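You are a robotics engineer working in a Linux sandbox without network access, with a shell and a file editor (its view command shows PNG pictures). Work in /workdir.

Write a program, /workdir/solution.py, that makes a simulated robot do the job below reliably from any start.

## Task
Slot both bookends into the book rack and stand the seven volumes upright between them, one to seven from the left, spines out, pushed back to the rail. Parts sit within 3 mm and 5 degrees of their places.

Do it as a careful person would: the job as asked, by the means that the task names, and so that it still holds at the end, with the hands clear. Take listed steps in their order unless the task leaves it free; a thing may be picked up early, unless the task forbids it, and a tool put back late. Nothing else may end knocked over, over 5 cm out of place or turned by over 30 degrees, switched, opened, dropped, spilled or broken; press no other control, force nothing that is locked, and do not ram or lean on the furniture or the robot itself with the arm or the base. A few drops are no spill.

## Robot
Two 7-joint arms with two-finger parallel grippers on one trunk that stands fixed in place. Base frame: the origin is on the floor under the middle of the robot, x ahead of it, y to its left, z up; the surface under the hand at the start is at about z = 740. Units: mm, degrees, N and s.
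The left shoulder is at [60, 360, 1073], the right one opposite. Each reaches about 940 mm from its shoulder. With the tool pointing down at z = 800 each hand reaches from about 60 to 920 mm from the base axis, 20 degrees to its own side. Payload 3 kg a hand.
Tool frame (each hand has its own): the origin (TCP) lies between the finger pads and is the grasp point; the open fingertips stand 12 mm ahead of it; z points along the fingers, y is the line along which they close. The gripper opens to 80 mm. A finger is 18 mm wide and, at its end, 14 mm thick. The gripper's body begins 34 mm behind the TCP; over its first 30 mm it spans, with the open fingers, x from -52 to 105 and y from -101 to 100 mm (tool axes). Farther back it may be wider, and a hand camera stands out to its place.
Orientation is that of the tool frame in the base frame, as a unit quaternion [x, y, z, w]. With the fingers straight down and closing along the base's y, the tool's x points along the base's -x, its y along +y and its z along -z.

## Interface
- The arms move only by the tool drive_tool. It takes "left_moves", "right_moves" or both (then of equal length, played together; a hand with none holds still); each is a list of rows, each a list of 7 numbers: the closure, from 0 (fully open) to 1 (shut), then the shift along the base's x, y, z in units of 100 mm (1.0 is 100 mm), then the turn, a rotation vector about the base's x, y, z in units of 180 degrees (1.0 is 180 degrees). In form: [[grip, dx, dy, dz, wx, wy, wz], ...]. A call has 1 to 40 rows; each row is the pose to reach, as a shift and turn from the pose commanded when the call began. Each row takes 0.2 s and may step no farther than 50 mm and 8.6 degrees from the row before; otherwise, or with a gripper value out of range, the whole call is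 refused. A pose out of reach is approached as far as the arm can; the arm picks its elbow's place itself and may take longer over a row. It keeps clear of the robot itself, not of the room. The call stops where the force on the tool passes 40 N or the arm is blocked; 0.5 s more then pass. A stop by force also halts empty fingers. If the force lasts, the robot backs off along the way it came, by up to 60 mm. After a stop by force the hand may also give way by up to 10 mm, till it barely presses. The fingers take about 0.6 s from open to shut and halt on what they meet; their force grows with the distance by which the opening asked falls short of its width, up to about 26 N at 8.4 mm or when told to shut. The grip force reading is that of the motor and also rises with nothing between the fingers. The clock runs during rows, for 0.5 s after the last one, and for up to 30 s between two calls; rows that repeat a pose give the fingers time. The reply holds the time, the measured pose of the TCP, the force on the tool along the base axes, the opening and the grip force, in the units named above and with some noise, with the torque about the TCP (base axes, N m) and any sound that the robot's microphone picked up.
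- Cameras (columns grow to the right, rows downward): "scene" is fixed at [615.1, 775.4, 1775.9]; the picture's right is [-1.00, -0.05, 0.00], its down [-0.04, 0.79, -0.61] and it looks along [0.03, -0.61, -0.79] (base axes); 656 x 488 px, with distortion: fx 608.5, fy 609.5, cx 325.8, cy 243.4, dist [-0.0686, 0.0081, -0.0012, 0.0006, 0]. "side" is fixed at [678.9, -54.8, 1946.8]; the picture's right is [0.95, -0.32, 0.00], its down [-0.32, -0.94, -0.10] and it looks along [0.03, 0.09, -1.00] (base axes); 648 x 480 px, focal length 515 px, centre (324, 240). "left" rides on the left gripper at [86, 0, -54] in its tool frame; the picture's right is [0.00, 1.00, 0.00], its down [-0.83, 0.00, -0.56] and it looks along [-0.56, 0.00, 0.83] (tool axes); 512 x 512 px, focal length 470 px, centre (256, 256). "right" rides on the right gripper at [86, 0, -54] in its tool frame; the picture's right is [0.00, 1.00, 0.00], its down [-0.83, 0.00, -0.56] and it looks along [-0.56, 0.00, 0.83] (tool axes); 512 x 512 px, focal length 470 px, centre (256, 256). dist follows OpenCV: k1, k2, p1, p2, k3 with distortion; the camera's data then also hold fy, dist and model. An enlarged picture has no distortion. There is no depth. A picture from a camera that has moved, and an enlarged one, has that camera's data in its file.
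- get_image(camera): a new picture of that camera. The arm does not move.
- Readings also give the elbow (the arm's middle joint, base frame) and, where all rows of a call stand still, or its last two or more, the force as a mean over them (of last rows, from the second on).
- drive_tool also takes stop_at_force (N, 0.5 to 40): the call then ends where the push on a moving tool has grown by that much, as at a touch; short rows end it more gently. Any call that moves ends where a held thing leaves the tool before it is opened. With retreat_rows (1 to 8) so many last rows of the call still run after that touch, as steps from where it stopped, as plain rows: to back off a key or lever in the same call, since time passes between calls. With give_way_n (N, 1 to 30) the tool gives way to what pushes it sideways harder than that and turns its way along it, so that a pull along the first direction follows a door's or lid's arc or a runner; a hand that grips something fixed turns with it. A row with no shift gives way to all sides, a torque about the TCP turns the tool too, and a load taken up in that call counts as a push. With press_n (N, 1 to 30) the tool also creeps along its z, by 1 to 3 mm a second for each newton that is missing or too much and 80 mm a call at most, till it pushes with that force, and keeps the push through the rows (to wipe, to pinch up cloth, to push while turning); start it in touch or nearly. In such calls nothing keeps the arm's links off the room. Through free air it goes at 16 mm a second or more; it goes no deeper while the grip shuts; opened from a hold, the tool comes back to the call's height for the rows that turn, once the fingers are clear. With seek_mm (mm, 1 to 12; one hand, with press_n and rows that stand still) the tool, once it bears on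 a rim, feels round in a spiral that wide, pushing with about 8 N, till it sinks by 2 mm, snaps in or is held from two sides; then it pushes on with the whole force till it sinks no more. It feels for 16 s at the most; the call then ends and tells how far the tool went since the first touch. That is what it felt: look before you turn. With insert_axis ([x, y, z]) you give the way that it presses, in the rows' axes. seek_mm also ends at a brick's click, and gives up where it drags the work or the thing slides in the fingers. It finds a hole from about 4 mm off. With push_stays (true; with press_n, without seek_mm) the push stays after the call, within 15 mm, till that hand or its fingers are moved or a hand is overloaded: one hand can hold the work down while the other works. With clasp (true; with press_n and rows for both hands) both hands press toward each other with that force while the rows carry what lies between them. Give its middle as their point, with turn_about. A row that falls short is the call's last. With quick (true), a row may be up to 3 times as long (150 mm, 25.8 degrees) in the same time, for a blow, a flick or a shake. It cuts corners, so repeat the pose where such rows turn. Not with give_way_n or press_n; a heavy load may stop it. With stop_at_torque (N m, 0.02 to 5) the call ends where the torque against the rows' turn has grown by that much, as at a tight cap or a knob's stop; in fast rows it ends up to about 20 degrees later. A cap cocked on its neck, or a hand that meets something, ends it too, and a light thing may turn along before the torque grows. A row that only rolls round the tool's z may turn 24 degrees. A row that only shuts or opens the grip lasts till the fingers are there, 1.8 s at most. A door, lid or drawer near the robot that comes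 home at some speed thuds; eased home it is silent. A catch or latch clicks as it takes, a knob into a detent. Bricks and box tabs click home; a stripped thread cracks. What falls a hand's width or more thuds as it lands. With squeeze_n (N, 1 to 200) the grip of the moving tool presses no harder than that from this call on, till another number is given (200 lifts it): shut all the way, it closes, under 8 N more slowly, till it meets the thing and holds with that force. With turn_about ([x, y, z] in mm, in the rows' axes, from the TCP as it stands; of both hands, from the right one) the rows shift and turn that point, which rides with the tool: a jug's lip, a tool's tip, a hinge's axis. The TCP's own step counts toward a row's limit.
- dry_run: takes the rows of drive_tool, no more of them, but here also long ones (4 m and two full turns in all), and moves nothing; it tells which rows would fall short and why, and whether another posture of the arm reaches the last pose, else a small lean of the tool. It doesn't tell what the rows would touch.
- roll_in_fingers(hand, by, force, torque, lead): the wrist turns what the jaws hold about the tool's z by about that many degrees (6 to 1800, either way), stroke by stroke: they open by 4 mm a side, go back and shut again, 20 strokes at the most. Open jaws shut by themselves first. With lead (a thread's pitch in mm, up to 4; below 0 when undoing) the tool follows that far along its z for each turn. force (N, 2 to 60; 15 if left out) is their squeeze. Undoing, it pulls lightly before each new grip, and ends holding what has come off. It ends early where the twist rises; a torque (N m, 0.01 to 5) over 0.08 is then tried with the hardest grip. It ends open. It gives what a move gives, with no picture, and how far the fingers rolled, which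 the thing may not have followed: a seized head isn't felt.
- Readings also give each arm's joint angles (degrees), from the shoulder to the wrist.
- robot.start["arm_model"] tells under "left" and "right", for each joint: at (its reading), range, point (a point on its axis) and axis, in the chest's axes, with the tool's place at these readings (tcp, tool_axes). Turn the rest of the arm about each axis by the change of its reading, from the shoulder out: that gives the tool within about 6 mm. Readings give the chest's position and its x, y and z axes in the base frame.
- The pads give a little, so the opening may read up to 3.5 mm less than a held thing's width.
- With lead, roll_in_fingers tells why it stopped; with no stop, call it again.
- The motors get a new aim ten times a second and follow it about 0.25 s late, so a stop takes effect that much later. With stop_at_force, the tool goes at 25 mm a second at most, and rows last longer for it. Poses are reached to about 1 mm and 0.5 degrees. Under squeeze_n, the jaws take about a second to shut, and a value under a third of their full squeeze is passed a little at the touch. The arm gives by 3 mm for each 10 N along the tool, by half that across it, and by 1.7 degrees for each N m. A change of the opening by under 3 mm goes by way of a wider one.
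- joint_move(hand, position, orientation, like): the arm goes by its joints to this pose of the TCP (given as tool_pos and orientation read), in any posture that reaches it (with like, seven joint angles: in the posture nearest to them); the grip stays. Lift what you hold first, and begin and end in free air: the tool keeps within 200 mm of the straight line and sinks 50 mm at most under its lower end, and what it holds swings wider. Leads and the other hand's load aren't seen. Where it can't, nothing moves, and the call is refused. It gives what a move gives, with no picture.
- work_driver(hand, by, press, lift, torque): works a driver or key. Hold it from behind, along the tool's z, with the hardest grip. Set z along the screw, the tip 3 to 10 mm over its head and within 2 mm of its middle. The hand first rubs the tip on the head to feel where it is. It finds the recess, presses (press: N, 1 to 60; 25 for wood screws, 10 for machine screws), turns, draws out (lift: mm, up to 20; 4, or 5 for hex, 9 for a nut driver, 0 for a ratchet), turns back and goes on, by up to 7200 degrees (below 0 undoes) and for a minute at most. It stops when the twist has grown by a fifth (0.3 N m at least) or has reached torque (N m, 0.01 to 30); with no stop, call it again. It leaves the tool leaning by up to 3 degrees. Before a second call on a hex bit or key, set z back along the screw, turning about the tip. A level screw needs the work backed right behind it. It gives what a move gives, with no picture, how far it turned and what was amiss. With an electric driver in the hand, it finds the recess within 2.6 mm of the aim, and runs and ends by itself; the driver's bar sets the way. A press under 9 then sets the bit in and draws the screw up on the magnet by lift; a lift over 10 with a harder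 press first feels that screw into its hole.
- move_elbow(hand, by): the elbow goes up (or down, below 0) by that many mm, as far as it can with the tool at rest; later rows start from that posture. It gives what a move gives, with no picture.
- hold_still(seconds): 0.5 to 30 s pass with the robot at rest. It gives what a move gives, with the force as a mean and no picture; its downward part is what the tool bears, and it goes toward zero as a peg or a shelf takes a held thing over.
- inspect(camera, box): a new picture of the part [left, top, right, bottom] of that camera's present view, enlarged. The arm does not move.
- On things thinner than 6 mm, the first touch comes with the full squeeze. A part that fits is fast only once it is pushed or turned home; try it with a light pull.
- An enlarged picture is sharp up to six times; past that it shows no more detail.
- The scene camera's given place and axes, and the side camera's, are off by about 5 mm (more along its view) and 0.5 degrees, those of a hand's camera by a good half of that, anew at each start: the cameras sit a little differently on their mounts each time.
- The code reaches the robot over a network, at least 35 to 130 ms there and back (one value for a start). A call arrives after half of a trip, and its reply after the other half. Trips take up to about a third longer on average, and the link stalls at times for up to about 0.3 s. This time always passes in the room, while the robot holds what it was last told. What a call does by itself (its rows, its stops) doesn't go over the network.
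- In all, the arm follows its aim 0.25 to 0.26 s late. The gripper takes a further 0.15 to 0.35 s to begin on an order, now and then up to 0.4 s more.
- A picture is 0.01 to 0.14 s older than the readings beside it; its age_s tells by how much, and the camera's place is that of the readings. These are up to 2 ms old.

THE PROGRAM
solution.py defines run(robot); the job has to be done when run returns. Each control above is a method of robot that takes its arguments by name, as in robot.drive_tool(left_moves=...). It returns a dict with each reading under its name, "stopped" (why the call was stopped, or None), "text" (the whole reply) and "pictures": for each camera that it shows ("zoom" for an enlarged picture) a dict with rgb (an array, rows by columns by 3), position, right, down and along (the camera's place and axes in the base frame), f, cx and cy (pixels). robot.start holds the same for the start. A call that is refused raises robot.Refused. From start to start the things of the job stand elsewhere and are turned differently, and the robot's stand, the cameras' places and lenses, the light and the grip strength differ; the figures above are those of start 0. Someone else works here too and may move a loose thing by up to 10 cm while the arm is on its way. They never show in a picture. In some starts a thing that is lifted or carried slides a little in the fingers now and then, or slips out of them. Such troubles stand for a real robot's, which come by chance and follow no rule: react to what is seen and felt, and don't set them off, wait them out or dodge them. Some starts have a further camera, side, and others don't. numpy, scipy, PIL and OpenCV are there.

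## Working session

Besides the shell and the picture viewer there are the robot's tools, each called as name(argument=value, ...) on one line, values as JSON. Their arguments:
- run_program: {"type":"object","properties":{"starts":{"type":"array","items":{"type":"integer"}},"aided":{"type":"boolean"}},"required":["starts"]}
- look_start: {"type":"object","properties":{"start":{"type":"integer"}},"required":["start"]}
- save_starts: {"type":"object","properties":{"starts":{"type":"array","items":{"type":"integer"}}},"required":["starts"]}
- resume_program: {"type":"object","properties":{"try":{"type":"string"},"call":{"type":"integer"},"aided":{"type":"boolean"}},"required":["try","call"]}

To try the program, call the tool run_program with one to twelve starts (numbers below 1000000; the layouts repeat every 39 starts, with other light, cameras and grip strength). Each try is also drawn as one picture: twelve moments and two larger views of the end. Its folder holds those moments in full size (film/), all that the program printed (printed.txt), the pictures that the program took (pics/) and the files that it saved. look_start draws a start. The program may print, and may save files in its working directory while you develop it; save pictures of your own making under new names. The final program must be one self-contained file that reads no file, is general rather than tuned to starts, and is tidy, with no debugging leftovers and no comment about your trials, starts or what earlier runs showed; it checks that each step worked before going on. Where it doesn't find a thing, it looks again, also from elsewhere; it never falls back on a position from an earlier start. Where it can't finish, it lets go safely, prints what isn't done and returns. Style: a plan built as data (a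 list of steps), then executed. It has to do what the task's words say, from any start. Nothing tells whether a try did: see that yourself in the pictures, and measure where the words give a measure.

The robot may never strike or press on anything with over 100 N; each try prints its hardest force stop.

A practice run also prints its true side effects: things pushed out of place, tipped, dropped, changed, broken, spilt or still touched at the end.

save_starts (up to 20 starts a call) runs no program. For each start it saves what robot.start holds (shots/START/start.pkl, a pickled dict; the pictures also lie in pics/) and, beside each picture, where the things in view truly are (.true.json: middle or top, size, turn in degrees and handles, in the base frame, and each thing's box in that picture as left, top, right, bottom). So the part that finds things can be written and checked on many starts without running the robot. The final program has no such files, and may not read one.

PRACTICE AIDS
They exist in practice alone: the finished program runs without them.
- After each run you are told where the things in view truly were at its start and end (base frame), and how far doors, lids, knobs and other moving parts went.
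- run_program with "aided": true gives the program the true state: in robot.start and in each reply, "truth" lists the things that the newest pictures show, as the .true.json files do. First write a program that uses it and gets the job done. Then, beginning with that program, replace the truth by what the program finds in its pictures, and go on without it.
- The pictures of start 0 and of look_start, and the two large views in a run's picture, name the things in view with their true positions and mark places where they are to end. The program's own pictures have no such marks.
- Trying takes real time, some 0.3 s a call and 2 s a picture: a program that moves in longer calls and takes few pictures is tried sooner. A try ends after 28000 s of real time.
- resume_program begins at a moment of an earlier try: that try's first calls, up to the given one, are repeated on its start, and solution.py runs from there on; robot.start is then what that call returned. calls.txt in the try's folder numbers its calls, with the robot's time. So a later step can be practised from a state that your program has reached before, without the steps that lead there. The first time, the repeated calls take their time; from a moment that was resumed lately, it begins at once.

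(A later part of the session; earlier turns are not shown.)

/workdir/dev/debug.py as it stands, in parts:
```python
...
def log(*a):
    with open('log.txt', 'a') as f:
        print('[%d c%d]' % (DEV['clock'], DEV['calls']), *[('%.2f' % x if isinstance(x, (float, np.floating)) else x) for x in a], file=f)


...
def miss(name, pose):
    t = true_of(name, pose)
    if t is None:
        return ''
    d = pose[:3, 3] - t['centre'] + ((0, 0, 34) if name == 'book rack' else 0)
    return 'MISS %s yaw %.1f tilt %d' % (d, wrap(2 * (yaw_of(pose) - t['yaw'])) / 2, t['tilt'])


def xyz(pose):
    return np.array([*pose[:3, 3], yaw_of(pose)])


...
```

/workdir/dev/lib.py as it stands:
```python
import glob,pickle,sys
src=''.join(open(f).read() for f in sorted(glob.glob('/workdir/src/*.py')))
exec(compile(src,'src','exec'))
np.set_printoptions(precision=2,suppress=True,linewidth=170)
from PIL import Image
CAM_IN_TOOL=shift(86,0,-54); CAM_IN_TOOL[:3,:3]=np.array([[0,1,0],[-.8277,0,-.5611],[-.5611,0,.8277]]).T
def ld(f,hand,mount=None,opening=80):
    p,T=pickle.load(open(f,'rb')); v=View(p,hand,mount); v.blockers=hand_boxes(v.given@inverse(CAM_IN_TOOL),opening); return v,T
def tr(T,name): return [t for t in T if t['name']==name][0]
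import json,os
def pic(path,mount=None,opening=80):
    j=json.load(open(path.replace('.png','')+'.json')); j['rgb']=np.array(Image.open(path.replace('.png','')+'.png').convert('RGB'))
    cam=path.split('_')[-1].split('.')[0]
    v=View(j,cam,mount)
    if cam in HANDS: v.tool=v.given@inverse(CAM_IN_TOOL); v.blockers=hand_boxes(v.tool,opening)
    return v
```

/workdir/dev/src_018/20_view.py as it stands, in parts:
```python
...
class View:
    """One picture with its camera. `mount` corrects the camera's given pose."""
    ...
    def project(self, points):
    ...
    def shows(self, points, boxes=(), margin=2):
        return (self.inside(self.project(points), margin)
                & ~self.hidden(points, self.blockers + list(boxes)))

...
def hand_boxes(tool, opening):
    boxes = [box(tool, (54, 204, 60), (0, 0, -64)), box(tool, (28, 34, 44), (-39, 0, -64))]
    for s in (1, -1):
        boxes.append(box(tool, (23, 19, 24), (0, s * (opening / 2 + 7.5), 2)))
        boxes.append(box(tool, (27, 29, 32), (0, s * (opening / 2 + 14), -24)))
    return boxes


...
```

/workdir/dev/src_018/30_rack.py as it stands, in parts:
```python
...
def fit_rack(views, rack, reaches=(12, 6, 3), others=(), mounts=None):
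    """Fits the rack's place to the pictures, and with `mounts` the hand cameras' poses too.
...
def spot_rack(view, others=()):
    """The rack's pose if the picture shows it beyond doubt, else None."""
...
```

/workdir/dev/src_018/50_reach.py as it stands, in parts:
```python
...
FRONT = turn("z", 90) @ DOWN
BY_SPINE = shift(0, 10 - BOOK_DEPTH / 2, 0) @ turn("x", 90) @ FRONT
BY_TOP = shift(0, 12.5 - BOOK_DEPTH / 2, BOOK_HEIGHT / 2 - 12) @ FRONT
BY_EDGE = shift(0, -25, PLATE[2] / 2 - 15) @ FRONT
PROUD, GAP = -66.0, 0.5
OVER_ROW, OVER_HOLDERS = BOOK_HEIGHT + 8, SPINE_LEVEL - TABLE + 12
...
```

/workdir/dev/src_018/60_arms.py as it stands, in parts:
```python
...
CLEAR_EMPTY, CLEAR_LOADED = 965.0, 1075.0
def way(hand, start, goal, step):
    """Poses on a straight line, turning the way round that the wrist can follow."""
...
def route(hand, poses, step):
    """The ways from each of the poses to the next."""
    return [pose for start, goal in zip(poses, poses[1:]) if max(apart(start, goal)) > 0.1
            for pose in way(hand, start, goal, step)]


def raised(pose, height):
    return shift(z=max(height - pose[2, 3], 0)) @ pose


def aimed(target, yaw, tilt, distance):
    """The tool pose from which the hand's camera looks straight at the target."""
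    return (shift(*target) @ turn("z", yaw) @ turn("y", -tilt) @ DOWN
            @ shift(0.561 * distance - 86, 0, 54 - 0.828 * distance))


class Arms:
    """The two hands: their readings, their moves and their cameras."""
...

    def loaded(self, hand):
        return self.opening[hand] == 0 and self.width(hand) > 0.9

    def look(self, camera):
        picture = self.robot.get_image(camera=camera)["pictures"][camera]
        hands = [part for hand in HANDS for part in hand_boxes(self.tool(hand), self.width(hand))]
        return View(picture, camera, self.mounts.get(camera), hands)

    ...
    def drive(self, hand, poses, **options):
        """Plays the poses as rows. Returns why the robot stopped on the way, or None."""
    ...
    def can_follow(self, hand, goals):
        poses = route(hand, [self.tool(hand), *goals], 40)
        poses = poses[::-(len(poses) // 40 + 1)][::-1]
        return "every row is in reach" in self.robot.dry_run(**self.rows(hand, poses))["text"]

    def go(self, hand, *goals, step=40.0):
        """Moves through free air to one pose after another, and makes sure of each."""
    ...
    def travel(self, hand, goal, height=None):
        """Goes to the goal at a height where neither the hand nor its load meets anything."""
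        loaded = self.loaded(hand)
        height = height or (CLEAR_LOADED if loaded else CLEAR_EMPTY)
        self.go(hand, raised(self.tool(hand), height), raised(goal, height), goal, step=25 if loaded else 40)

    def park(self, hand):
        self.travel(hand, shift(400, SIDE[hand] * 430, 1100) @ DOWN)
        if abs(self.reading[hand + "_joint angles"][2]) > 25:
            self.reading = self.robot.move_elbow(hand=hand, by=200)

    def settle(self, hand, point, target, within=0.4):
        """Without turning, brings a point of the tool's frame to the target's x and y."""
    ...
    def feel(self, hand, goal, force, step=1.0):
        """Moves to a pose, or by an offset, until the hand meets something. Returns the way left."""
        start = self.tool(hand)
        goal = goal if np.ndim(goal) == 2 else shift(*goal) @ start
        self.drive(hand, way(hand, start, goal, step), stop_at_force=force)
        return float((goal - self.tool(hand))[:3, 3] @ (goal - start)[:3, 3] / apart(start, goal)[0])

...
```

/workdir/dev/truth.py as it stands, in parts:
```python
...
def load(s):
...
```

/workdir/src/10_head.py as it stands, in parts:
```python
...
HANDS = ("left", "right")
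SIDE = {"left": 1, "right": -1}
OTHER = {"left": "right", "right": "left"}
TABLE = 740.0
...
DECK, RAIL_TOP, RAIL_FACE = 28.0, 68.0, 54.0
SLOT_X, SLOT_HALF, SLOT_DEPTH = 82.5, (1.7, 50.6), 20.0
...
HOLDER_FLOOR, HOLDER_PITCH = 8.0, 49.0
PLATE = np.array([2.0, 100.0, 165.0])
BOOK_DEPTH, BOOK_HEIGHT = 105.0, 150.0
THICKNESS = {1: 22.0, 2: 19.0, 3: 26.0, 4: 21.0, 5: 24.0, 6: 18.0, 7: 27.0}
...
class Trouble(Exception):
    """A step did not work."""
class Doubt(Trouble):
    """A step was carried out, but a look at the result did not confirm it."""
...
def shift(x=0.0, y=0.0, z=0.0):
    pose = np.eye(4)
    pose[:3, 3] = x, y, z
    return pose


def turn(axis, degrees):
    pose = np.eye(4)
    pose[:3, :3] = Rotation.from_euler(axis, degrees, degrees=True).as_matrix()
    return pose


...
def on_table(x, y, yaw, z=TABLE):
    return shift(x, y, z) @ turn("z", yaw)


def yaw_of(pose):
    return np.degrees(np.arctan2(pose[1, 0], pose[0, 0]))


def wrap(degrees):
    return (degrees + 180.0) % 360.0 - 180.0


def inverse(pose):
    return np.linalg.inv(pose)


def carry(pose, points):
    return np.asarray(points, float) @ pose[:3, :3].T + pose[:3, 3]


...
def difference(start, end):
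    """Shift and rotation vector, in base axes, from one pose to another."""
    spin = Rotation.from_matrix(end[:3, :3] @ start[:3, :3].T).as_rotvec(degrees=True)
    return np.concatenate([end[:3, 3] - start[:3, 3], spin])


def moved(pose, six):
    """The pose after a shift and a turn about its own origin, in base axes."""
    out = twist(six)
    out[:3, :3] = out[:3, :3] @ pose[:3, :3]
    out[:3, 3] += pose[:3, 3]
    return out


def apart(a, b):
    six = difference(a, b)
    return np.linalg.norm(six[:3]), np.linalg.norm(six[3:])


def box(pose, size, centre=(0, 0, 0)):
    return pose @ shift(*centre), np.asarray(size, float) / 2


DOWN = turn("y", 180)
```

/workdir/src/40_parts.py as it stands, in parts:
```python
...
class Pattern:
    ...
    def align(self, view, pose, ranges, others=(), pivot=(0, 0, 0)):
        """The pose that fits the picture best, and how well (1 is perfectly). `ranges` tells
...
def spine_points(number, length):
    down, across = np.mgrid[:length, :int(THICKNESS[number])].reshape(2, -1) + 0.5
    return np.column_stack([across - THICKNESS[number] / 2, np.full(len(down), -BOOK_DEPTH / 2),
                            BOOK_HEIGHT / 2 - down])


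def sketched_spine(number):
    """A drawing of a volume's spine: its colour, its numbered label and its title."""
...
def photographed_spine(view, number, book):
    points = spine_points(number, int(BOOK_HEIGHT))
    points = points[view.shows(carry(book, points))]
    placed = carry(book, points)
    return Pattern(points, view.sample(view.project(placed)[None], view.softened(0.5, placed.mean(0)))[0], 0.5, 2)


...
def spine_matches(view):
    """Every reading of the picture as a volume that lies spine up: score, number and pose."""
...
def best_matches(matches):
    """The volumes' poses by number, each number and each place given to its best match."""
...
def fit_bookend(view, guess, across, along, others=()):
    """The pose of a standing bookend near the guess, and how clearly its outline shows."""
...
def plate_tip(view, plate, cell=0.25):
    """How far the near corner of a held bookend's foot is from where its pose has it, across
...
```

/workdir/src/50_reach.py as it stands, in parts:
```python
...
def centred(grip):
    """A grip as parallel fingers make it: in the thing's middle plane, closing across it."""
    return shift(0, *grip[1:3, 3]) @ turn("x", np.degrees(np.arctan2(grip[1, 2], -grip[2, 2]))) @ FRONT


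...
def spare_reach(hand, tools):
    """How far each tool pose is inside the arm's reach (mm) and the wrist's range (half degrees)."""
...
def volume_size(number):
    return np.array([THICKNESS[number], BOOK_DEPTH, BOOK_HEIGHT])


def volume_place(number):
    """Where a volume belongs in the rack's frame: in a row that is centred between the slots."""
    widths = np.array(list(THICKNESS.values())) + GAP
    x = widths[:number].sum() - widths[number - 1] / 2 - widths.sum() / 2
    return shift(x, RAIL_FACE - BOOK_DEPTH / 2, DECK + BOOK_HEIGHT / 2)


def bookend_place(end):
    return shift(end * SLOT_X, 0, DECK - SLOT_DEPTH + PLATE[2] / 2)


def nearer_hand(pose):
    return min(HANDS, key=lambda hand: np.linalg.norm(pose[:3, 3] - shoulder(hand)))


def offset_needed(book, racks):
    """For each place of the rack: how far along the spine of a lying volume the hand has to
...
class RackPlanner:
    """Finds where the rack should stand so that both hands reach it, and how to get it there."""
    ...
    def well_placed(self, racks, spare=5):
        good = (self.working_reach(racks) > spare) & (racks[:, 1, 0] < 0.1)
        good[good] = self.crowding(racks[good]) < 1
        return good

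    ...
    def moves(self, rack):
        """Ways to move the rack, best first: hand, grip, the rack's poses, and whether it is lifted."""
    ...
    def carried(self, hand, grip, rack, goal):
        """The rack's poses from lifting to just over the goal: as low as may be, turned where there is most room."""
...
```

```bash
cd /workdir && cat > src/70_job.py <<'EOF'


# ---------------------------------------------------------------- the job

LOOKOUTS = [("left", 545, 180), ("right", 545, -270), ("left", 355, 180), ("right", 355, -270),
            ("left", 680, 260), ("right", 680, -200), ("left", 460, 340), ("right", 460, -100),
            ("left", 600, 40), ("right", 600, -400)]
FOOT = (0, 0, -BOOK_HEIGHT / 2)
CORNER = np.array([0, -PLATE[1] / 2, -PLATE[2] / 2])
LAST = max(THICKNESS)


def size_of(thing):
    return volume_size(thing) if thing in THICKNESS else PLATE


def meeting_pose(giver):
    """Where a volume is passed on: tilted, its spine toward the giver and its top toward the taker."""
    return shift(600, 0, 1050) @ turn("z", 90 + SIDE[giver] * 90) @ turn("x", -45)


class Job:
    """What is known of the things, and the steps that move them. A thing is a volume's
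    number, or for a bookend the name of the hand on whose side it waits."""

    def __init__(self, robot):
        self.arms = Arms(robot)
        self.rack = None
        self.rack_trail = []    # every place where the rack has stood
        self.rail_grips = []    # every tool pose at which the rack has been reached for
        self.stored = {}        # thing: its pose in its holder, as last seen there
        self.held = {}          # thing: the hand, and the tool's pose in the thing's frame
        self.placed = {}        # thing: its pose in the rack's frame
        self.worker = {}        # thing: the hand that put it there
        self.slots = {}         # bookend: -1 for the left slot, 1 for the right one
        self.spines = {}        # volume: the Pattern of its spine
        self.slid = dict.fromkeys(THICKNESS, 0.0)    # volume: how far it has been slid in its holder

    def home(self, number):
        return self.stored[number] @ shift(z=-self.slid[number])

    def boxes(self, but=None):
        """The volumes and bookends, as boxes that may block a view."""
        poses = {**self.stored, **{thing: self.rack @ pose for thing, pose in self.placed.items()},
                 **{thing: self.arms.tool(hand) @ inverse(grip) for thing, (hand, grip) in self.held.items()}}
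        return [box(pose, size_of(thing) + (4 if thing in THICKNESS else 12, 4, 4))
                for thing, pose in poses.items() if thing != but]

    def free_hands(self):
        return [hand for hand in HANDS if not self.arms.loaded(hand)]

    def approach(self, tool, opening, hand=None):
        """Brings the free hand that reaches it best to a pose, the given one if that will do."""
        hand = max(self.free_hands(), key=lambda h: min(spare_reach(h, raised(tool, CLEAR_EMPTY)), 20) + (h == hand))
        self.arms.park(OTHER[hand])
        self.arms.opening[hand] = opening
        self.arms.travel(hand, tool)
        return hand

    def clear_hands(self):
        for hand in sorted(HANDS, key=lambda hand: -SIDE[hand] * self.arms.tool(hand)[1, 3]):
            self.arms.park(hand)

    def regroup(self):
        """After a trouble: draws the hands back and looks afresh at what may have moved."""
        self.clear_hands()
        for thing, (hand, _) in list(self.held.items()):
            if not self.arms.loaded(hand):
                del self.held[thing], self.stored[thing]
        if self.rack is not None and not self.measure_rack(self.rack):
            self.find_rack()

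    def let_go(self):
        self.put_back()
        self.clear_hands()

    # ------------------------------------------------------------ finding things

    def overviews(self):
        """Pictures of the table from above, from one place after another."""
        for hand, x, y in LOOKOUTS:
            if hand in self.free_hands():
                self.arms.park(OTHER[hand])
                self.arms.opening[hand] = 80
                self.arms.travel(hand, shift(x, y, 1230) @ turn("y", 10) @ DOWN)
                yield self.arms.look(hand)

    def find_rack(self):
        self.clear_hands()
        fixed = (self.arms.look(camera) for camera in self.arms.robot.start["pictures"] if camera not in HANDS)
        for view in itertools.chain(fixed, self.overviews()):
            rack = spot_rack(view)
            if rack is not None and self.measure_rack(rack):
                return
        raise Trouble("the rack is not to be seen")

    def measure_rack(self, rack):
        """Looks at the rack from several sides. That gives its place, and the hand cameras' true poses."""
        views, middle = [], carry(rack, (0, 0, DECK))
        for hand in self.free_hands():
            self.arms.park(OTHER[hand])
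            self.arms.opening[hand] = 80
            rings = ([aimed(middle, SIDE[hand] * yaw, tilt, distance) for tilt, distance in
                      ((5, 330), (15, 370), (25, 440))] for yaw in range(20, -81, -10))
            rings = [[pose for pose in ring if spare_reach(hand, pose) > 15] for ring in rings]
            poses = [ring[0] for ring in rings if ring]
            for k in sorted({0, len(poses) // 2, len(poses) - 1} if poses else ()):
                self.arms.travel(hand, poses[k])
                views.append(self.arms.look(hand))
        if not views:
            return False
        mounts = dict(self.arms.mounts)
        rack, _ = fit_rack(views, rack, (24, 12), self.boxes())
        rack, (rim, _) = fit_rack(views, rack, (10, 5, 3, 2), self.boxes(), None if self.placed else mounts)
        log("measure", len(views), xyz(rack), rim, miss("book rack", rack), *mounts.values())  # dev
        if rim > 0.75:
            self.rack, self.arms.mounts = rack, mounts
            self.rack_trail.append(rack)
        return rim > 0.75

    def check_rack(self, view):
        """Brings the rack's place up to date."""
        rack, (rim, _) = fit_rack([view], self.rack, (16, 8, 4, 2), self.boxes())
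        log("  rack", difference(np.eye(4), inverse(self.rack) @ rack)[[0, 1, 5]], rim, miss("book rack", rack))  # dev
        if rim < 0.7:
            raise Trouble("the rack is not where it was")
        self.rack = rack

    def find_volumes(self):
        wanted, matches, found = set(THICKNESS) - set(self.placed) - set(self.held), [], {}
        views = self.overviews()
        while not wanted <= set(found):
            view = next(views, None)
            if view is None:
                raise Trouble(f"volumes {sorted(wanted - set(found))} are not to be seen")
            matches += spine_matches(view)
            found = best_matches(matches)
        self.stored.update({number: found[number] for number in wanted})
        log("volumes", *["%d %s" % (n, miss(n, found[n])[5:22]) for n in sorted(wanted)])  # dev

    def find_bookend(self, hand):
        """Looks for a bookend beyond either end of the row of volumes on this side."""
        row = sorted((book for book in map(self.home, THICKNESS) if nearer_hand(book) == hand),
                     key=lambda book: -SIDE[hand] * book[1, 3])
        self.arms.park(OTHER[hand])
        self.arms.opening[hand] = 80
        for book, outward in zip(row[:1] + row[-1:], (SIDE[hand], -SIDE[hand])):
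            guess = on_table(*book[:2, 3], wrap(2 * yaw_of(book) + 180) / 2 - 90, TABLE + HOLDER_FLOOR)
            guess = guess @ shift(-outward * (HOLDER_PITCH + 1.5), 0, PLATE[2] / 2)
            for yaw in (70, 45):
                tool = guess @ shift(-outward * 40, 0, 200) @ turn("z", -outward * yaw) @ FRONT
                if spare_reach(hand, tool) > 5:
                    self.arms.travel(hand, tool)
                    plate, score = fit_bookend(self.arms.look(hand), guess, 12, 12)
                    log("bookend", hand, score, miss("slot-in bookend", plate))  # dev
                    if score > 18:
                        self.stored[hand] = on_table(*carry(plate, (0, 0, 30))[:2], yaw_of(guess), guess[2, 3])
                        return
        raise Trouble(f"the bookend on the {hand} is not to be seen")

    # ------------------------------------------------------------ making the work reachable

    def set_rack(self):
        """Moves the rack until both hands reach all of it."""
        for _ in range(8):
            planner = RackPlanner({number: self.home(number) for number in THICKNESS},
                                  [self.stored[hand] for hand in HANDS if hand in self.stored], self.rack_trail)
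            if planner.well_placed(self.rack[None])[0]:
                return
            self.let_go()
            ways = [way for way in planner.moves(self.rack)
                    if all(max(apart(self.rack @ way[1], tried)) > 6 for tried in self.rail_grips)]
            for hand, grip, path, lifted in ways[:12]:
                path = planner.carried(hand, grip, self.rack, path[0]) if lifted else path
                before = self.rack @ grip @ shift(z=-45)
                if self.arms.can_follow(hand, [raised(before, CLEAR_EMPTY), before,
                                               *[rack @ grip for rack in (self.rack, *path)]]):
                    log("move rack", hand, "lift" if lifted else "tow", grip[:3, 3], grip[:3, 2], xyz(path[-1]))  # dev
                    self.move_rack(hand, grip, path, lifted)
                    break
            else:
                self.rail_grips.clear()
                break
        raise Trouble("the rack cannot be brought within reach of both hands")

    def move_rack(self, hand, grip, path, lifted):
        """Takes the rack by its rail and moves it; whatever happens, sets it down and finds it again."""
        arms, tool = self.arms, self.rack @ grip
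        self.rail_grips.append(tool)
        arms.opening[hand] = 42
        arms.travel(hand, raised(tool @ shift(z=-45), CLEAR_EMPTY))
        arms.go(hand, tool @ shift(z=-45), step=20)
        holds = arms.feel(hand, tool, 6, 2) < 3 and 10 < arms.grip(hand, 0) < 26
        if holds and lifted:
            arms.drive(hand, way(hand, tool, shift(z=12) @ tool, 4) + [shift(z=12) @ tool] * 3)
            holds = arms.force(hand)[2] < -11 and abs(arms.reading[hand + "_torque"] @ tool[:3, 1]) < 0.2
        log("  rail", holds, arms.width(hand), arms.reading[hand + "_ft_force"], arms.reading[hand + "_torque"] @ tool[:3, :3])  # dev
        if holds:
            arms.drive(hand, route(hand, [arms.tool(hand), *(path @ grip)], 16 if lifted else 8))
        if lifted and arms.loaded(hand):
            arms.feel(hand, (0, 0, tool[2, 3] - 2 - arms.tool(hand)[2, 3]), 16, 2)
        rack, holds = arms.tool(hand) @ inverse(grip), holds and arms.loaded(hand)
        log("  down", holds, xyz(rack), arms.width(hand), arms.reading[hand + "_ft_force"], arms.reading[hand + "_torque"])  # dev
        arms.grip(hand, 42)
        arms.go(hand, arms.tool(hand) @ shift(z=-45), step=15)
        if not (holds and self.measure_rack(on_table(*rack[:2, 3], yaw_of(rack)))):
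            self.find_rack()

    def slide_volumes(self):
        """Slides those volumes along their holder that the filled rack would keep the hand from."""
        for number in THICKNESS:
            if -MOST_OFF_CENTRE <= offset_needed(self.stored[number], self.rack[None])[0] <= 1:
                continue
            wanted = np.clip(1.1 * offset_needed(self.home(number), self.rack[None])[0], -MOST_SLIDE, MOST_SLIDE)
            if abs(wanted - self.slid[number]) < 1:
                continue
            self.put_back()
            hand = self.grasp_volume(number, 0)
            start = self.arms.tool(hand)
            self.arms.go(hand, shift(z=4) @ start, step=4)
            self.arms.feel(hand, self.stored[number][:3, 2] * (wanted - self.slid[number]), 6, 3)
            self.arms.feel(hand, (0, 0, -5), 4)
            slide = (self.arms.tool(hand) - start)[:3, 3] @ self.stored[number][:3, 2]
            self.stored[number] = self.stored[number] @ shift(z=slide)
            self.slid[number] += slide
            log("  slid", number, wanted, slide)  # dev
            self.release(number, 5)

    # ------------------------------------------------------------ taking things and passing them on

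    def hover(self, hand, tool, opening):
        """Brings the open fingers to just over a grip."""
        self.arms.opening[hand] = opening
        self.arms.go(hand, raised(tool, self.arms.tool(hand)[2, 3]), shift(z=48) @ tool)
        self.arms.settle(hand, (0, 0, 0), tool[:3, 3], 0.6)

    def take(self, thing, hand, pose, grip):
        """Moves the open fingers in, shuts them, and makes sure that they have the thing."""
        arms, start, opening = self.arms, self.arms.tool(hand), self.arms.opening[hand]
        left = arms.feel(hand, (pose @ grip - start)[:3, 3], 6, 2)
        width = arms.grip(hand, 0) if left < 16 else 0
        log("  take", thing, left, width, arms.reading[hand + "_ft_force"], arms.reading[hand + "_torque"])  # dev
        if abs(width - size_of(thing)[0]) > 0.9:
            arms.grip(hand, opening)
            arms.go(hand, start, step=10)
            raise Trouble(f"the {hand} hand did not get what it reached for")
        self.held[thing] = hand, centred(inverse(pose) @ arms.tool(hand))

    def release(self, thing, play):
        """Opens the fingers by that much more than a thing's thickness and lifts them off it."""
        hand = self.held.pop(thing)[0]
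        self.arms.grip(hand, size_of(thing)[0] + play)
        self.arms.go(hand, shift(z=50) @ self.arms.tool(hand), step=12)

    def put_back(self):
        """Stands what the hands hold in its holder again."""
        for thing, (hand, grip) in list(self.held.items()):
            tool = self.stored[thing] @ (BY_SPINE if thing in THICKNESS else BY_EDGE)
            hanging = inverse(grip)[2]
            tool[2, 3] = TABLE + HOLDER_FLOOR + hanging[3] + np.abs(hanging[:3]) @ size_of(thing) / 2
            self.arms.park(OTHER[hand])
            self.arms.travel(hand, shift(z=OVER_HOLDERS) @ tool)
            for aside in (0, 2.5, -2.5):
                self.arms.go(hand, tool @ shift(0, aside, -50), step=10)
                if self.arms.feel(hand, (0, 0, -53), 4, 2) < 12:
                    break
            self.release(thing, 5)

    def grasp_volume(self, number, offset=None):
        """Takes a volume in its holder by the spine, off its middle as far as the rack makes necessary."""
        if number not in self.stored:
            self.find_volumes()
        if offset is None:
            offset = np.clip(offset_needed(self.stored[number], self.rack[None])[0], -60, 10)
        arms, hand, grip = self.arms, nearer_hand(self.stored[number]), shift(z=offset) @ BY_SPINE
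        arms.park(OTHER[hand])
        arms.opening[hand] = 60
        arms.travel(hand, self.stored[number] @ BY_SPINE @ shift(20, 0, -136))
        view = arms.look(hand)
        book, score = sketched_spine(number).align(view, self.stored[number], (10, 0, 10, 0, 4, 0))
        log("volume", number, offset, score, difference(self.stored[number], book)[[0, 1, 5]], miss(number, book))  # dev
        if score > 0.7:
            self.stored[number], self.spines[number] = book, photographed_spine(view, number, book)
            self.hover(hand, book @ grip, THICKNESS[number] + 5)
            _, score = self.spines[number].align(arms.look(hand), book, (3, 2, 3, 0, 0, 0))
            log("  again", score)  # dev
        if score <= 0.7:
            del self.stored[number]
            raise Trouble(f"volume {number} is not where it was")
        self.take(number, hand, book, grip)
        return hand

    def check_hold(self, number, view):
        """Measures how a volume sits in the fingers."""
        (hand, grip), spine = self.held[number], self.spines[number]
        tool = self.arms.tool(hand)
        book, score = spine.align(view, tool @ inverse(grip), (1.9, 26, 26, 30, 0, 0), pivot=grip[:3, 3])
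        log("  hold", score, difference(grip, inverse(book) @ tool)[:4], self.arms.width(hand), miss(number, book))  # dev
        if score < 0.7:
            raise Trouble(f"volume {number} is not seen in the {hand} hand")
        self.held[number] = hand, centred(inverse(book) @ tool)
        return self.held[number][1]

    def pass_volume(self, number):
        """Passes a volume from the hand that has its spine to the one that takes its top."""
        arms, (giver, grip) = self.arms, self.held[number]
        taker, meeting = OTHER[giver], meeting_pose(giver)
        arms.park(taker)
        arms.travel(giver, meeting @ grip, 1040)
        arms.opening[taker] = THICKNESS[number] + 30
        aslant = meeting @ shift(SIDE[giver] * 35) @ BY_TOP @ turn("z", SIDE[giver] * -20)
        arms.go(taker, aslant @ shift(z=-110), aslant @ shift(z=-75))
        grip = self.check_hold(number, arms.look(taker))
        book = arms.tool(giver) @ inverse(grip)
        arms.go(taker, book @ BY_TOP @ shift(z=-50))
        self.take(number, taker, book, BY_TOP)
        arms.grip(giver, THICKNESS[number] + 22)
        arms.go(giver, arms.tool(giver) @ shift(z=-100))
        arms.park(giver)

    # ------------------------------------------------------------ the bookends

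    def slot_bookend(self, hand):
        if not self.placed:
            self.set_rack()
            self.slide_volumes()
            ways = [{hand: end * SIDE[hand] for hand in HANDS} for end in (-1, 1)]
            self.slots = max(ways, key=lambda slots: min(
                spare_reach(hand, self.rack @ bookend_place(end) @ shift(z=OVER_HOLDERS) @ BY_EDGE)
                for hand, end in slots.items()))
        if hand not in self.held and hand not in self.placed:
            self.find_bookend(hand)
            self.hover(hand, self.stored[hand] @ BY_EDGE, 30)
            self.take(hand, hand, self.stored[hand], BY_EDGE)
            self.arms.go(hand, shift(z=40) @ self.arms.tool(hand), step=8)
        if hand in self.held:
            self.present_bookend(hand, self.slots[hand])
            self.insert_bookend(hand, self.slots[hand])
        plate, score = fit_bookend(self.front_view(hand), self.rack @ self.placed[hand], 3, 3)
        log("  slotted", score, difference(self.placed[hand], inverse(self.rack) @ plate)[[0, 1, 4]], miss("slot-in bookend", plate))  # dev
        if score < 12:
            raise Doubt(f"the {hand} bookend is not seen in its slot")

    def present_bookend(self, hand, end):
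        """Rests a bookend on the deck beside its slot and grips it anew, which sets it square in
        the fingers. Then measures where its foot is."""
        arms, grip = self.arms, self.held[hand][1]
        resting = shift(-end * 14, 0, SLOT_DEPTH) @ bookend_place(end)
        arms.park(OTHER[hand])
        arms.travel(hand, self.rack @ resting @ shift(z=OVER_HOLDERS - SLOT_DEPTH) @ grip, 1020)
        self.check_rack(arms.look(hand))
        arms.go(hand, self.rack @ resting @ shift(z=65) @ grip, step=15)
        arms.feel(hand, (0, 0, -57), 4, 3)
        self.check_rack(arms.look(hand))
        arms.settle(hand, (0, 0, 0), (self.rack @ resting @ grip)[:3, 3], 1.5)
        left = arms.feel(hand, (0, 0, -12), 3)
        log("  rest", left, carry(inverse(self.rack) @ arms.tool(hand), carry(inverse(grip), CORNER)))  # dev
        arms.grip(hand, 7)
        arms.drive(hand, way(hand, arms.tool(hand), self.rack @ resting @ BY_EDGE, 4))
        arms.grip(hand, 0)
        grip = centred(inverse(self.rack @ resting) @ arms.tool(hand))
        self.held[hand] = hand, grip
        arms.go(hand, shift(z=8) @ arms.tool(hand), step=4)
        tip = plate_tip(arms.look(hand), arms.tool(hand) @ inverse(grip))
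        if tip is None:
            raise Trouble(f"the foot of the {hand} bookend is not to be seen")
        self.held[hand] = hand, inverse(shift(*tip)) @ grip
        log("  tip", *tip, arms.width(hand), miss("slot-in bookend", arms.tool(hand) @ inverse(self.held[hand][1])))  # dev

    def insert_bookend(self, hand, end):
        """Dips the near corner into the slot, draws it to the slot's end, levels the plate and sinks it."""
        arms, grip = self.arms, self.held[hand][1]
        corner = carry(inverse(grip), CORNER)

        def corner_at(x, y, z, pitch):
            return (self.rack @ shift(end * SLOT_X + x, y - SLOT_HALF[1], DECK + z)
                    @ turn("x", pitch) @ shift(*-CORNER) @ grip)

        def depth():
            return TABLE + DECK - carry(arms.tool(hand), corner)[2]

        for x in (0, 1.2, -1.2, 2.4, -2.4):
            arms.go(hand, corner_at(x, 6, 6, 4), step=8)
            arms.settle(hand, corner, carry(corner_at(x, 6, 6, 4), corner), 0.6)
            if arms.feel(hand, (0, 0, -10.5), 4) < 2.5:
                arms.feel(hand, corner_at(x, -1.5, -4.5, 4), 4)
                arms.feel(hand, corner_at(x, -2, -5.5, 0), 5)
                for _ in range(3):
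                    log("   sink", depth(), arms.reading[hand + "_ft_force"], arms.reading[hand + "_torque"])  # dev
                    if arms.feel(hand, 0.15 * arms.force(hand) * (1, 1, 0) - (0, 0, SLOT_DEPTH + 1 - depth()), 6) < 3:
                        break
            log("  insert", x, depth(), arms.reading[hand + "_ft_force"], arms.reading[hand + "_torque"])  # dev
            if depth() > SLOT_DEPTH - 6:
                self.placed[hand] = bookend_place(end)
                self.release(hand, 28)
                return
            arms.go(hand, shift(z=depth() + 8) @ arms.tool(hand), step=5)
        raise Trouble(f"the {hand} bookend does not go into its slot")

    def spread_bookend(self):
        """With one finger, tips the right bookend outward in its slot, so that the last volume fits in."""
        start = self.rack @ shift(SLOT_X - 10 + 40, -25, 205) @ FRONT
        hand = self.approach(start, 80)
        self.arms.settle(hand, (0, 0, 0), start[:3, 3])
        left = self.arms.feel(hand, (0, 0, -26), 4, 2)
        rest = self.arms.feel(hand, self.rack[:3, 0] * 13, 3)
        log("  spread", hand, left, rest)  # dev
        self.arms.go(hand, start, step=8)

    def snug_bookend(self, end):
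        """Tips a bookend from whatever lean it has up against the volumes."""
        start, goal = (self.rack @ shift(end * (SLOT_X + x), -25, 178) @ FRONT for x in (32, 13.8))
        hand = self.approach(start, 0)
        left = self.arms.feel(hand, (goal - self.arms.tool(hand))[:3, 3], 3)
        self.arms.go(hand, start, step=8)
        log("  snug", left)  # dev

    # ------------------------------------------------------------ the volumes

    def stand_volume(self, number):
        if number == LAST and number not in self.placed:
            self.spread_bookend()
        if number not in self.held and number not in self.placed:
            hand = self.grasp_volume(number)
            self.arms.go(hand, shift(z=40) @ self.arms.tool(hand), step=8)
        if number in self.held and abs(self.held[number][1][2, 2]) < 0.7:
            self.pass_volume(number)
        if number in self.held:
            self.set_down(number)
        self.push_home(number)
        if number in self.misplaced(self.worker[number]):
            raise Doubt(f"volume {number} is not seen in its place")

    def set_down(self, number):
        """Lowers a volume into the row, so far forward that the fingers stay in front of the others."""
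        arms, (hand, grip), place = self.arms, self.held[number], volume_place(number)
        place[1, 3] = PROUD - grip[1, 3]
        arms.park(OTHER[hand])
        arms.travel(hand, self.rack @ place @ shift(5, 0, OVER_ROW) @ grip, 1070)
        view = arms.look(hand)
        grip = self.check_hold(number, view)
        self.check_rack(view)
        place[1, 3] = PROUD - grip[1, 3]
        foot, stand = carry(inverse(grip), FOOT), carry(self.rack @ place, FOOT)
        for aside in (2.5, 4.5, 1) if number == LAST else (9, 14):
            entry = self.rack @ place @ shift(aside, 0, BOOK_HEIGHT + 10)
            arms.go(hand, entry @ grip, step=10)
            arms.settle(hand, foot, carry(entry, FOOT), 0.5)
            if arms.feel(hand, (0, 0, -26), 4, 1.5) < 2.5 or not arms.loaded(hand):
                break
        else:
            raise Trouble(f"volume {number} does not go into the row")
        if arms.feel(hand, stand + (0, 0, 6) - carry(arms.tool(hand), foot), 6, 4) > 12 and arms.loaded(hand):
            raise Trouble(f"volume {number} met something on its way down")
        if arms.loaded(hand):
            arms.settle(hand, foot, stand)
            left = arms.feel(hand, (0, 0, -15), 4, 0.8)
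            log("  down", left, carry(inverse(self.rack) @ arms.tool(hand), foot) - carry(place, FOOT), arms.reading[hand + "_ft_force"], arms.reading[hand + "_torque"])  # dev
        self.worker[number], self.placed[number] = self.held.pop(number)[0], place
        arms.grip(hand, THICKNESS[number] + 12)
        arms.go(hand, self.rack @ shift(place[0, 3], -115, 165) @ FRONT, step=12)

    def push_home(self, number):
        """Pushes a volume back to the rail with the shut fingers, rising a little to ease it onto the deck."""
        arms, hand, x = self.arms, self.worker[number], volume_place(number)[0, 3]
        start, end = self.rack @ shift(x) @ PUSH
        arms.opening[hand] = 0
        if apart(arms.tool(hand), start)[0] > 40:
            arms.park(OTHER[hand])
            arms.travel(hand, start)
        arms.grip(hand, 0)
        arms.go(hand, start, step=15)
        for _ in range(4):
            left = arms.feel(hand, (end - arms.tool(hand))[:3, 3], 5, 1.5)
            log("  push", left, arms.reading[hand + "_ft_force"])  # dev
            if left < 3:
                break
        arms.go(hand, self.rack @ shift(x, -90, 152) @ FRONT, step=10)
        self.placed[number] = volume_place(number)

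    def front_view(self, hand=None):
        view = self.arms.look(self.approach(self.rack @ shift(0, -170, 260) @ FRONT, 80, hand))
        self.check_rack(view)
        return view

    def misplaced(self, hand=None):
        """Looks at the row from the front. Returns the volumes in it that are not seen in their places."""
        view, found = self.front_view(hand), []
        for number in sorted(set(self.placed) & set(THICKNESS)):
            place = self.rack @ volume_place(number)
            book, score = self.spines[number].align(view, place, (4, 8, 0, 0, 2, 0), pivot=FOOT)
            log("  stands", number, score, difference(inverse(self.rack) @ place, inverse(self.rack) @ book)[[0, 1, 4]], miss(number, book))  # dev
            distance, angle = apart(book, place)
            if score < 0.75 or distance > 4.5 or angle > 3:
                found.append(number)
        return found

    def check_row(self):
        found = self.misplaced()
        for number in found:
            self.push_home(number)
        if found:
            raise Doubt(f"volumes {found} are not seen in their places")


PLAN = [
    ("find the rack", Job.find_rack),
    ("find the volumes", Job.find_volumes),
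    *[(f"find the {hand} bookend", Job.find_bookend, hand) for hand in HANDS],
    ("set the rack within reach", Job.set_rack),
    ("make way for the hands", Job.slide_volumes),
    *[(f"slot the {hand} bookend", Job.slot_bookend, hand) for hand in HANDS],
    *[(f"stand volume {number}", Job.stand_volume, number) for number in THICKNESS],
    *[(f"close up the {side} end of the row", Job.snug_bookend, -SIDE[side]) for side in HANDS],
    ("check the row", Job.check_row),
    ("take the hands away", Job.clear_hands),
]
ATTEMPTS = 3


def attempt(job, name, action, *arguments):
    """Tries a step a few times. Returns None once it has worked, or else the last trouble."""
    log("==", name)  # dev
    trouble = None
    for _ in range(ATTEMPTS):
        try:
            if trouble:
                job.regroup()
            return action(job, *arguments)
        except (Trouble, job.arms.robot.Refused) as caught:
            trouble = caught
            print(f"{name}: {trouble}")
            log("TROUBLE", trouble)  # dev
            job.arms.look("scene")  # dev
    return trouble


def run(robot):
    job, undone = Job(robot), []
    for index, step in enumerate(PLAN):
        trouble = attempt(job, *step)
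        if isinstance(trouble, Doubt):
            undone.append(step[0])
        elif trouble:
            undone += [name for name, *_ in PLAN[index:]]
            attempt(job, "let go", Job.let_go)
            break
    print("Not done: " + ", ".join(undone) if undone else "Done.")
EOF
python - <<'EOF'
def sub(path, old, new):
    s=open(path).read(); assert s.count(old)==1,(path,old,s.count(old)); open(path,'w').write(s.replace(old,new))
sub('/workdir/src/60_arms.py','''    def loaded(self, hand):''','''    def force(self, hand):
        return np.array(self.reading[hand + "_ft_force"])

    def loaded(self, hand):''')
EOF
sleep 200; cat /tmp/p1.txt /tmp/p2.txt | cut -c1-230
```

```text
 0 ( 796   62   36) h15 lift l x0 axis [0. 0.]( 670   85  -85) OK reach 49 room 24 14s
 1 ( 805   46  123) h15 lift l x0 axis [-0.  0.]( 620   55 -100) OK reach 84 room 33 16s
 2 ( 781  -63  118) h50 lift r x0 axis [-0.  0.]( 700  -30  -89) OK reach 51 room 24 14s
 3 ( 752  -52   79) h125 lift l x0 axis [-0.  0.]( 690   10 -100) OK reach 60 room 23 14s
 4 ( 805   61 -174) h125 lift r x0 axis [-0.39  0.  ]( 700   10  -80) OK reach 60 room 59 13s
 5 ( 839   56   19) TOW 105 l x-100 axis [0.26 0.  ]( 750   34   35) h50 lift l x0 axis [0.21 0.  ]( 700   30  -85) OK reach 60 room 26 7:50 3:-68 30s
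 6 ( 825   20   -1) STUCK 6s
 7 ( 757    9  -92) OK reach 19 room 27 7:-19 0s
 8 ( 760   68  150) h50 lift l x0 axis [-0.39  0.  ]( 660   70  -89) OK reach 59 room 24 8s
 9 ( 616   15  135) h15 lift l x0 axis [0. 0.]( 620   15  -89) OK reach 122 room 46 17s
10 ( 716  -90 -123) h15 lift r x0 axis [-0.  0.]( 690  -65 -100) OK reach 50 room 44 18s
11 ( 813  -41  152) h125 lift r x0 axis [-0.  0.]( 720  -65  -89) OK reach 15 room 19 8s
12 ( 841   40 -115) TOW 135 r x55 axis [-0.5   0.18]( 758  114 -139) h15 lift l x0 axis [-0.21  0.  ]( 680   35  -89) OK reach 66 room 45 34s
13 ( 751   82  -43) h15 lift l x0 axis [0. 0.]( 710   45  -80) OK reach 50 room 36 18s
14 ( 871 -127  -91) STUCK 7s
15 ( 657  -51 -177) h15 lift l x0 axis [0. 0.]( 660  -50  -89) OK reach 68 room 28 19s
16 ( 833   83 -108) TOW 150 l x-55 axis [0.   0.53]( 698   59  -88) OK reach 40 room 16 3:-55 15s
17 ( 435  -12   -3) h15 lift l x0 axis [0. 0.]( 440  -20  -85) OK reach 119 room 35 19s
18 ( 776  -69  146) h50 lift r x0 axis [-0.  0.]( 650  -70  -89) OK reach 63 room 25 3:4 9s
19 ( 856  -11   53) h15 lift r x0 axis [0.39 0.  ]( 640  -15  -89) OK reach 104 room 43 15s
20 ( 808  -58  -84) TOW 150 r x0 axis [-0.26  0.36]( 658  -62  -79) OK reach 47 room 11 3:17 18s
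21 ( 799  -79  163) h50 lift r x0 axis [-0.  0.]( 590  -40  -89) OK reach 124 room 26 14s
22 ( 829   -6  100) h50 lift r x0 axis [0.21 0.  ]( 680  -25  -89) OK reach 69 room 30 8s
23 ( 814   38  -96) TOW 120 l x0 axis [-0.    0.53]( 697   26 -104) OK reach 39 room 11 7:49 12s
24 ( 805  -54 -124) TOW 135 r x0 axis [-0.26  0.2 ]( 684  -38 -143) OK reach 24 room 0 7:-5 16s
25 ( 717   88 -168) h15 lift l x0 axis [0. 0.]( 690   70  -80) OK reach 50 room 28 16s
26 ( 697  -42  -91) OK reach 48 room 18 0s
27 ( 820    7 -173) h50 lift r x0 axis [-0.21  0.  ]( 700  -15 -105) OK reach 60 room 21 7:-4 3:-28 9s
28 ( 673  -46  -96) OK reach 69 room 32 0s
29 ( 820  -20  117) h15 lift r x0 axis [-0.  0.]( 700  -25  -89) OK reach 54 room 52 14s
30 ( 712  -32   -5) TOW 45 l x55 axis [0.26 0.  ]( 717  -62  -15) h125 lift r x0 axis [-0.  0.]( 700  -60  -95) OK reach 40 room 10 3:-16 39s
31 ( 659  -98  -22) TOW 90 l x-100 axis [0. 0.]( 618  -19  -27) OK reach 30 room 6 60s
32 ( 663  -57  -89) OK reach 62 room 32 3:-20 0s
33 ( 704   44  160) TOW 45 l x100 axis [0. 0.]( 661   43  156) h125 lift l x0 axis [-0.39  0.  ]( 610   50  -89) OK reach 107 room 10 52s
34 ( 834   25  -80) TOW 120 l x-55 axis [0.   0.53]( 747    8  -53) h15 lift l x0 axis [0.21 0.  ]( 720   15  -85) OK reach 53 room 48 22s
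35 ( 864   21   71) TOW 210 r x-100 axis [0. 0.]( 710   50   30) h15 lift l x0 axis [0. 0.]( 700   35  -85) OK reach 57 room 25 40s
```

```bash
cd /workdir && tail -3 /tmp/p2.txt | cut -c1-200; cat > dev/t_aslant.py <<'EOF'
exec(open('/workdir/dev/lib.py').read())
for giver in HANDS:
  for sg in (1,-1):
    M=meeting_pose(giver); T=M@shift(SIDE[giver]*35)@BY_TOP@turn('z',sg*SIDE[giver]*-20)@shift(z=-75)
    C=T@CAM_IN_TOOL; v=View(dict(rgb=np.zeros((512,512,3)),right=C[:3,0],down=C[:3,1],along=C[:3,2],position=C[:3,3],f=470,cx=256,cy=256),'x',None,hand_boxes(T,56)+hand_boxes(M@BY_SPINE,26))
    P=carry(M,spine_points(3,150))
    print(giver,sg,'cam',carry(inverse(M),C[:3,3]),v.project(carry(M,[(0,-52.5,75),(0,-52.5,20)])).ravel(),v.shows(P).mean(),spare_reach(OTHER[giver],T),spare_reach(OTHER[giver],T@shift(z=-35)),T[:3,3])
EOF
python dev/t_aslant.py; ls runs/018_start109/pics | head -70 | tr '\n' ' '; grep -n "stands" runs/018_start109/log.txt | head -3
```

```text
34 ( 834   25  -80) TOW 120 l x-55 axis [0.   0.53]( 747    8  -53) h15 lift l x0 axis [0.21 0.  ]( 720   15  -85) OK reach 53 room 48 22s
35 ( 864   21   71) TOW 210 r x-100 axis [0. 0.]( 710   50   30) h15 lift l x0 axis [0. 0.]( 700   35  -85) OK reach 57 room 25 40s
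36 ( 756  -26 -163) h15 lift r x0 axis [-0.  0.]( 710  -30 -100) OK reach 56 room 55 15s
left 1 cam [  64.41 -118.31  180.  ] [388.88 292.36 355.05 202.21] 0.47384615384615386 43.007864702822076 47.26677178280045 [ 565.    -62.58 1165.61]
left -1 cam [   5.59 -118.31  180.  ] [363.73 219.21 334.06 141.81] 0.46487179487179486 -15.00786470282219 -19.266771782800447 [ 565.    -62.58 1165.61]
right 1 cam [ -64.41 -118.31  180.  ] [122.12 292.36 155.95 202.21] 0.4756410256410256 43.00786470282219 47.26677178280056 [ 565.     62.58 1165.61]
right -1 cam [  -5.59 -118.31  180.  ] [147.27 219.21 176.94 141.81] 0.4646153846153846 -15.00786470282219 -19.26677178280056 [ 565.     62.58 1165.61]
000_left.json 000_left.png 000_right.json 000_right.png 000_scene.json 000_scene.png 000_side.json 000_side.png 005_scene.json 005_scene.png 006_side.json 006_side.png 009_left.json 009_left.png 012_left.json 012_left.png 015_left.json 015_left.png 019_left.json 019_left.png 025_right.json 025_right.png 029_right.json 029_right.png 032_right.json 032_right.png 037_left.json 037_left.png 041_right.json 041_right.png 047_left.json 047_left.png 054_right.json 054_right.png 072_left.json 072_left.png 074_left.json 074_left.png 077_left.json 077_left.png 083_right.json 083_right.png 085_right.json 085_right.png 087_right.json 087_right.png 094_left.json 094_left.png 108_left.json 108_left.png 112_left.json 112_left.png 127_right.json 127_right.png 144_right.json 144_right.png 147_right.json 147_right.png 163_right.json 163_right.png 167_right.json 167_right.png 178_left.json 178_left.png 189_left.json 189_left.png 204_left.json 204_left.png 207_left.json 207_left.png 39:[366 c172]   stands 1 0.98 [ 0.3 -0.6  0.1] MISS [ 0.3 -0.3 -0. ] yaw 0.4 tilt 0
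53:[470 c228]   stands 1 0.98 [-0.1  0.4  0. ] MISS [-0.  -0.2  0. ] yaw -0.2 tilt 0
54:[470 c228]   stands 2 0.98 [0.  0.2 0.1] MISS [-0.8  0.  -0. ] yaw 0.8 tilt 0
```

```bash
cd /workdir && cat > dev/t_front.py <<'EOF'
exec(open('/workdir/dev/lib.py').read())
import re
for d in sorted(glob.glob('runs/01[78]_*')):
    m=re.search(r'c(\d+)\]   stands 1',open(d+'/log.txt').read())
    if not m: continue
    c=int(m.group(1)); f=glob.glob(d+'/pics/%03d_*.png'%c)[0]; v=pic(f); T=json.load(open(d+'/truth_%d.json'%c)); r=tr(T,'book rack')
    R,_=fit_rack([v],on_table(*r['centre'][:2],r['yaw']),(8,4,2),[])
    o=d[5:]
    for g in (bookend_place(1),shift(-20)@bookend_place(1),shift(-40)@bookend_place(1)):
        p,s=fit_bookend(v,R@g,3,3); o+='  %.1f %s'%(s,difference(g,inverse(R)@p)[[0,1,4]].round(1))
    e=[carry(inverse(R),t['centre']).round(1) for t in T if 'bookend' in t['name']]
    print(o,max(e,key=lambda e:e[0]),f[-12:])
EOF
python dev/t_front.py; tail -2 /tmp/p2.txt | cut -c1-200
```

```text
36 ( 756  -26 -163) h15 lift r x0 axis [-0.  0.]( 710  -30 -100) OK reach 56 room 55 15s
37 ( 724  -51   87) h50 lift r x0 axis [0. 0.]( 670  -45  -80) OK reach 51 room 26 10sTraceback (most recent call last):
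  File "/workdir/dev/t_front.py", line 6, in <module>
    c=int(m.group(1)); f=glob.glob(d+'/pics/%03d_*.png'%c)[0]; v=pic(f); T=json.load(open(d+'/truth_%d.json'%c)); r=tr(T,'book rack')
                         ~~~~~~~~~~~~~~~~~~~~~~~~~~~~~~~~~^^^
IndexError: list index out of range
```

```bash
cd /workdir && ls runs/017_start1/pics | wc -l; ls runs/018_start109/pics | wc -l; grep -c get_image runs/018_start109/replies.txt; grep get_image runs/018_start109/replies.txt | cut -d' ' -f1,4 | tr '\n' ',' | cut -c1-600; echo; ls runs/018_start109/pics/*.png | tail -4; sed -i "s#f=glob.glob(d+'/pics/%03d_\*.png'%c)\[0\]#k=[int(l.split()[0]) for l in open(d+'/replies.txt') if 'get_image' in l].index(c); f=sorted(glob.glob(d+'/pics/*.png'),key=lambda f:int(f.split('/')[-1].split('_')[0])); f=[x for x in f if '/000_' not in x]; f=f[min(k,len(f)-1)]#" dev/t_front.py; python dev/t_front.py
```

```text
130
134
63
4 scene,5 side,7 left,10 left,12 left,15 left,20 right,23 right,26 right,30 left,33 right,38 left,43 right,57 left,59 left,61 left,66 right,68 right,70 right,76 left,88 left,91 left,104 right,119 right,122 right,136 right,140 right,149 left,159 left,172 left,175 left,184 left,193 right,204 right,228 right,231 right,235 right,244 left,254 left,270 left,273 right,277 right,287 left,297 left,316 left,319 left,328 left,337 right,346 right,362 right,364 right,372 right,381 left,391 left,413 left,416 left,421 left,430 right,441 right,463 right,470 left,478 right,485 left,

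runs/018_start109/pics/513_right.png
runs/018_start109/pics/520_left.png
runs/018_start109/pics/528_right.png
runs/018_start109/pics/536_left.png
017_start1  22.8 [4.1 1.5 0.5]  -0.3 [4.6 2.8 0.5]  -5.4 [ 9.1 -2.5  4. ] [87.1 -1.8 90. ] 223_left.png
017_start2  23.8 [3.2 1.8 0.8]  0.3 [ 2.2  1.2 -0.3]  -5.7 [-1.  -4.  -2.7] [84.   1.7 90. ] 221_left.png
017_start26  19.6 [0.8 3.  0. ]  2.1 [2.1 4.  0.5]  -0.2 [ 7.8 -3.8  3. ] [85.5  5.4 90. ] 176_left.png
017_start3  17.4 [ 3.3 -3.   1. ]  -1.6 [2.3 1.  1.2]  -4.4 [ 9.1 -1.8  4. ] [87.5  3.2 90. ] 181_left.png
018_start101  22.4 [ 3.4 -1.2  0.8]  2.7 [ 0.9 -4.  -0.5]  -3.4 [-0.5  3.3 -1. ] [83.3  1.1 90. ] 257_left.png
018_start105  23.1 [ 5.  -3.2  1.8]  -0.4 [ 3.7 -3.2 -0.2]  -5.7 [-5.3  2.  -3. ] [82.  -4.7 90. ] 188_left.png
018_start108  21.6 [ 3.6 -1.   0.5]  1.5 [4.6 1.2 0.5]  -3.1 [7.4 1.8 3.5] [86.5 -1.9 90. ] 251_left.png
018_start109  15.7 [ 2.1  2.  -0.5]  -0.3 [ 7.  -1.8  3.8]  -1.6 [-7.9  2.2 -3.2] [80.4  0.6 91. ] 204_left.png
018_start111  23.2 [3.1 0.8 0.3]  3.4 [ 0.7 -2.8 -1.2]  -2.9 [ 0.4 -3.2  2.5] [81.2 -6.7 90. ] 249_left.png
018_start112  23.2 [ 3. -2.  1.]  0.6 [3.3 2.5 0.2]  -4.5 [-2.4 -2.  -3.5] [87.3 -1.2 90. ] 891_left.png
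018_start113  19.7 [ 4.3 -1.5  0.2]  0.8 [ 1.1  0.2 -0.8]  -2.3 [ 9.1 -0.   4. ] [81.1 -4.7 90. ] 250_left.png
018_start89  15.4 [-2.3  2.2 -1.3]  1.3 [-2.4  4.  -0.8]  -1.6 [ 5.7 -3.8  1.8] [84.3  8.9 90. ] 218_left.png
018_start94  20.4 [2.2 2.  0. ]  0.1 [ 3.2  1.2 -0.3]  -4.9 [1.3 1.5 1. ] [82.4 -0.3 90. ] 230_left.png
018_start98  26.1 [ 3.9 -2.2  1.5]  2.3 [ 3.1  1.8 -0.7]  -4.3 [ 1.7 -3.  -0.2] [84.7  1.5 90. ] 204_left.png
```

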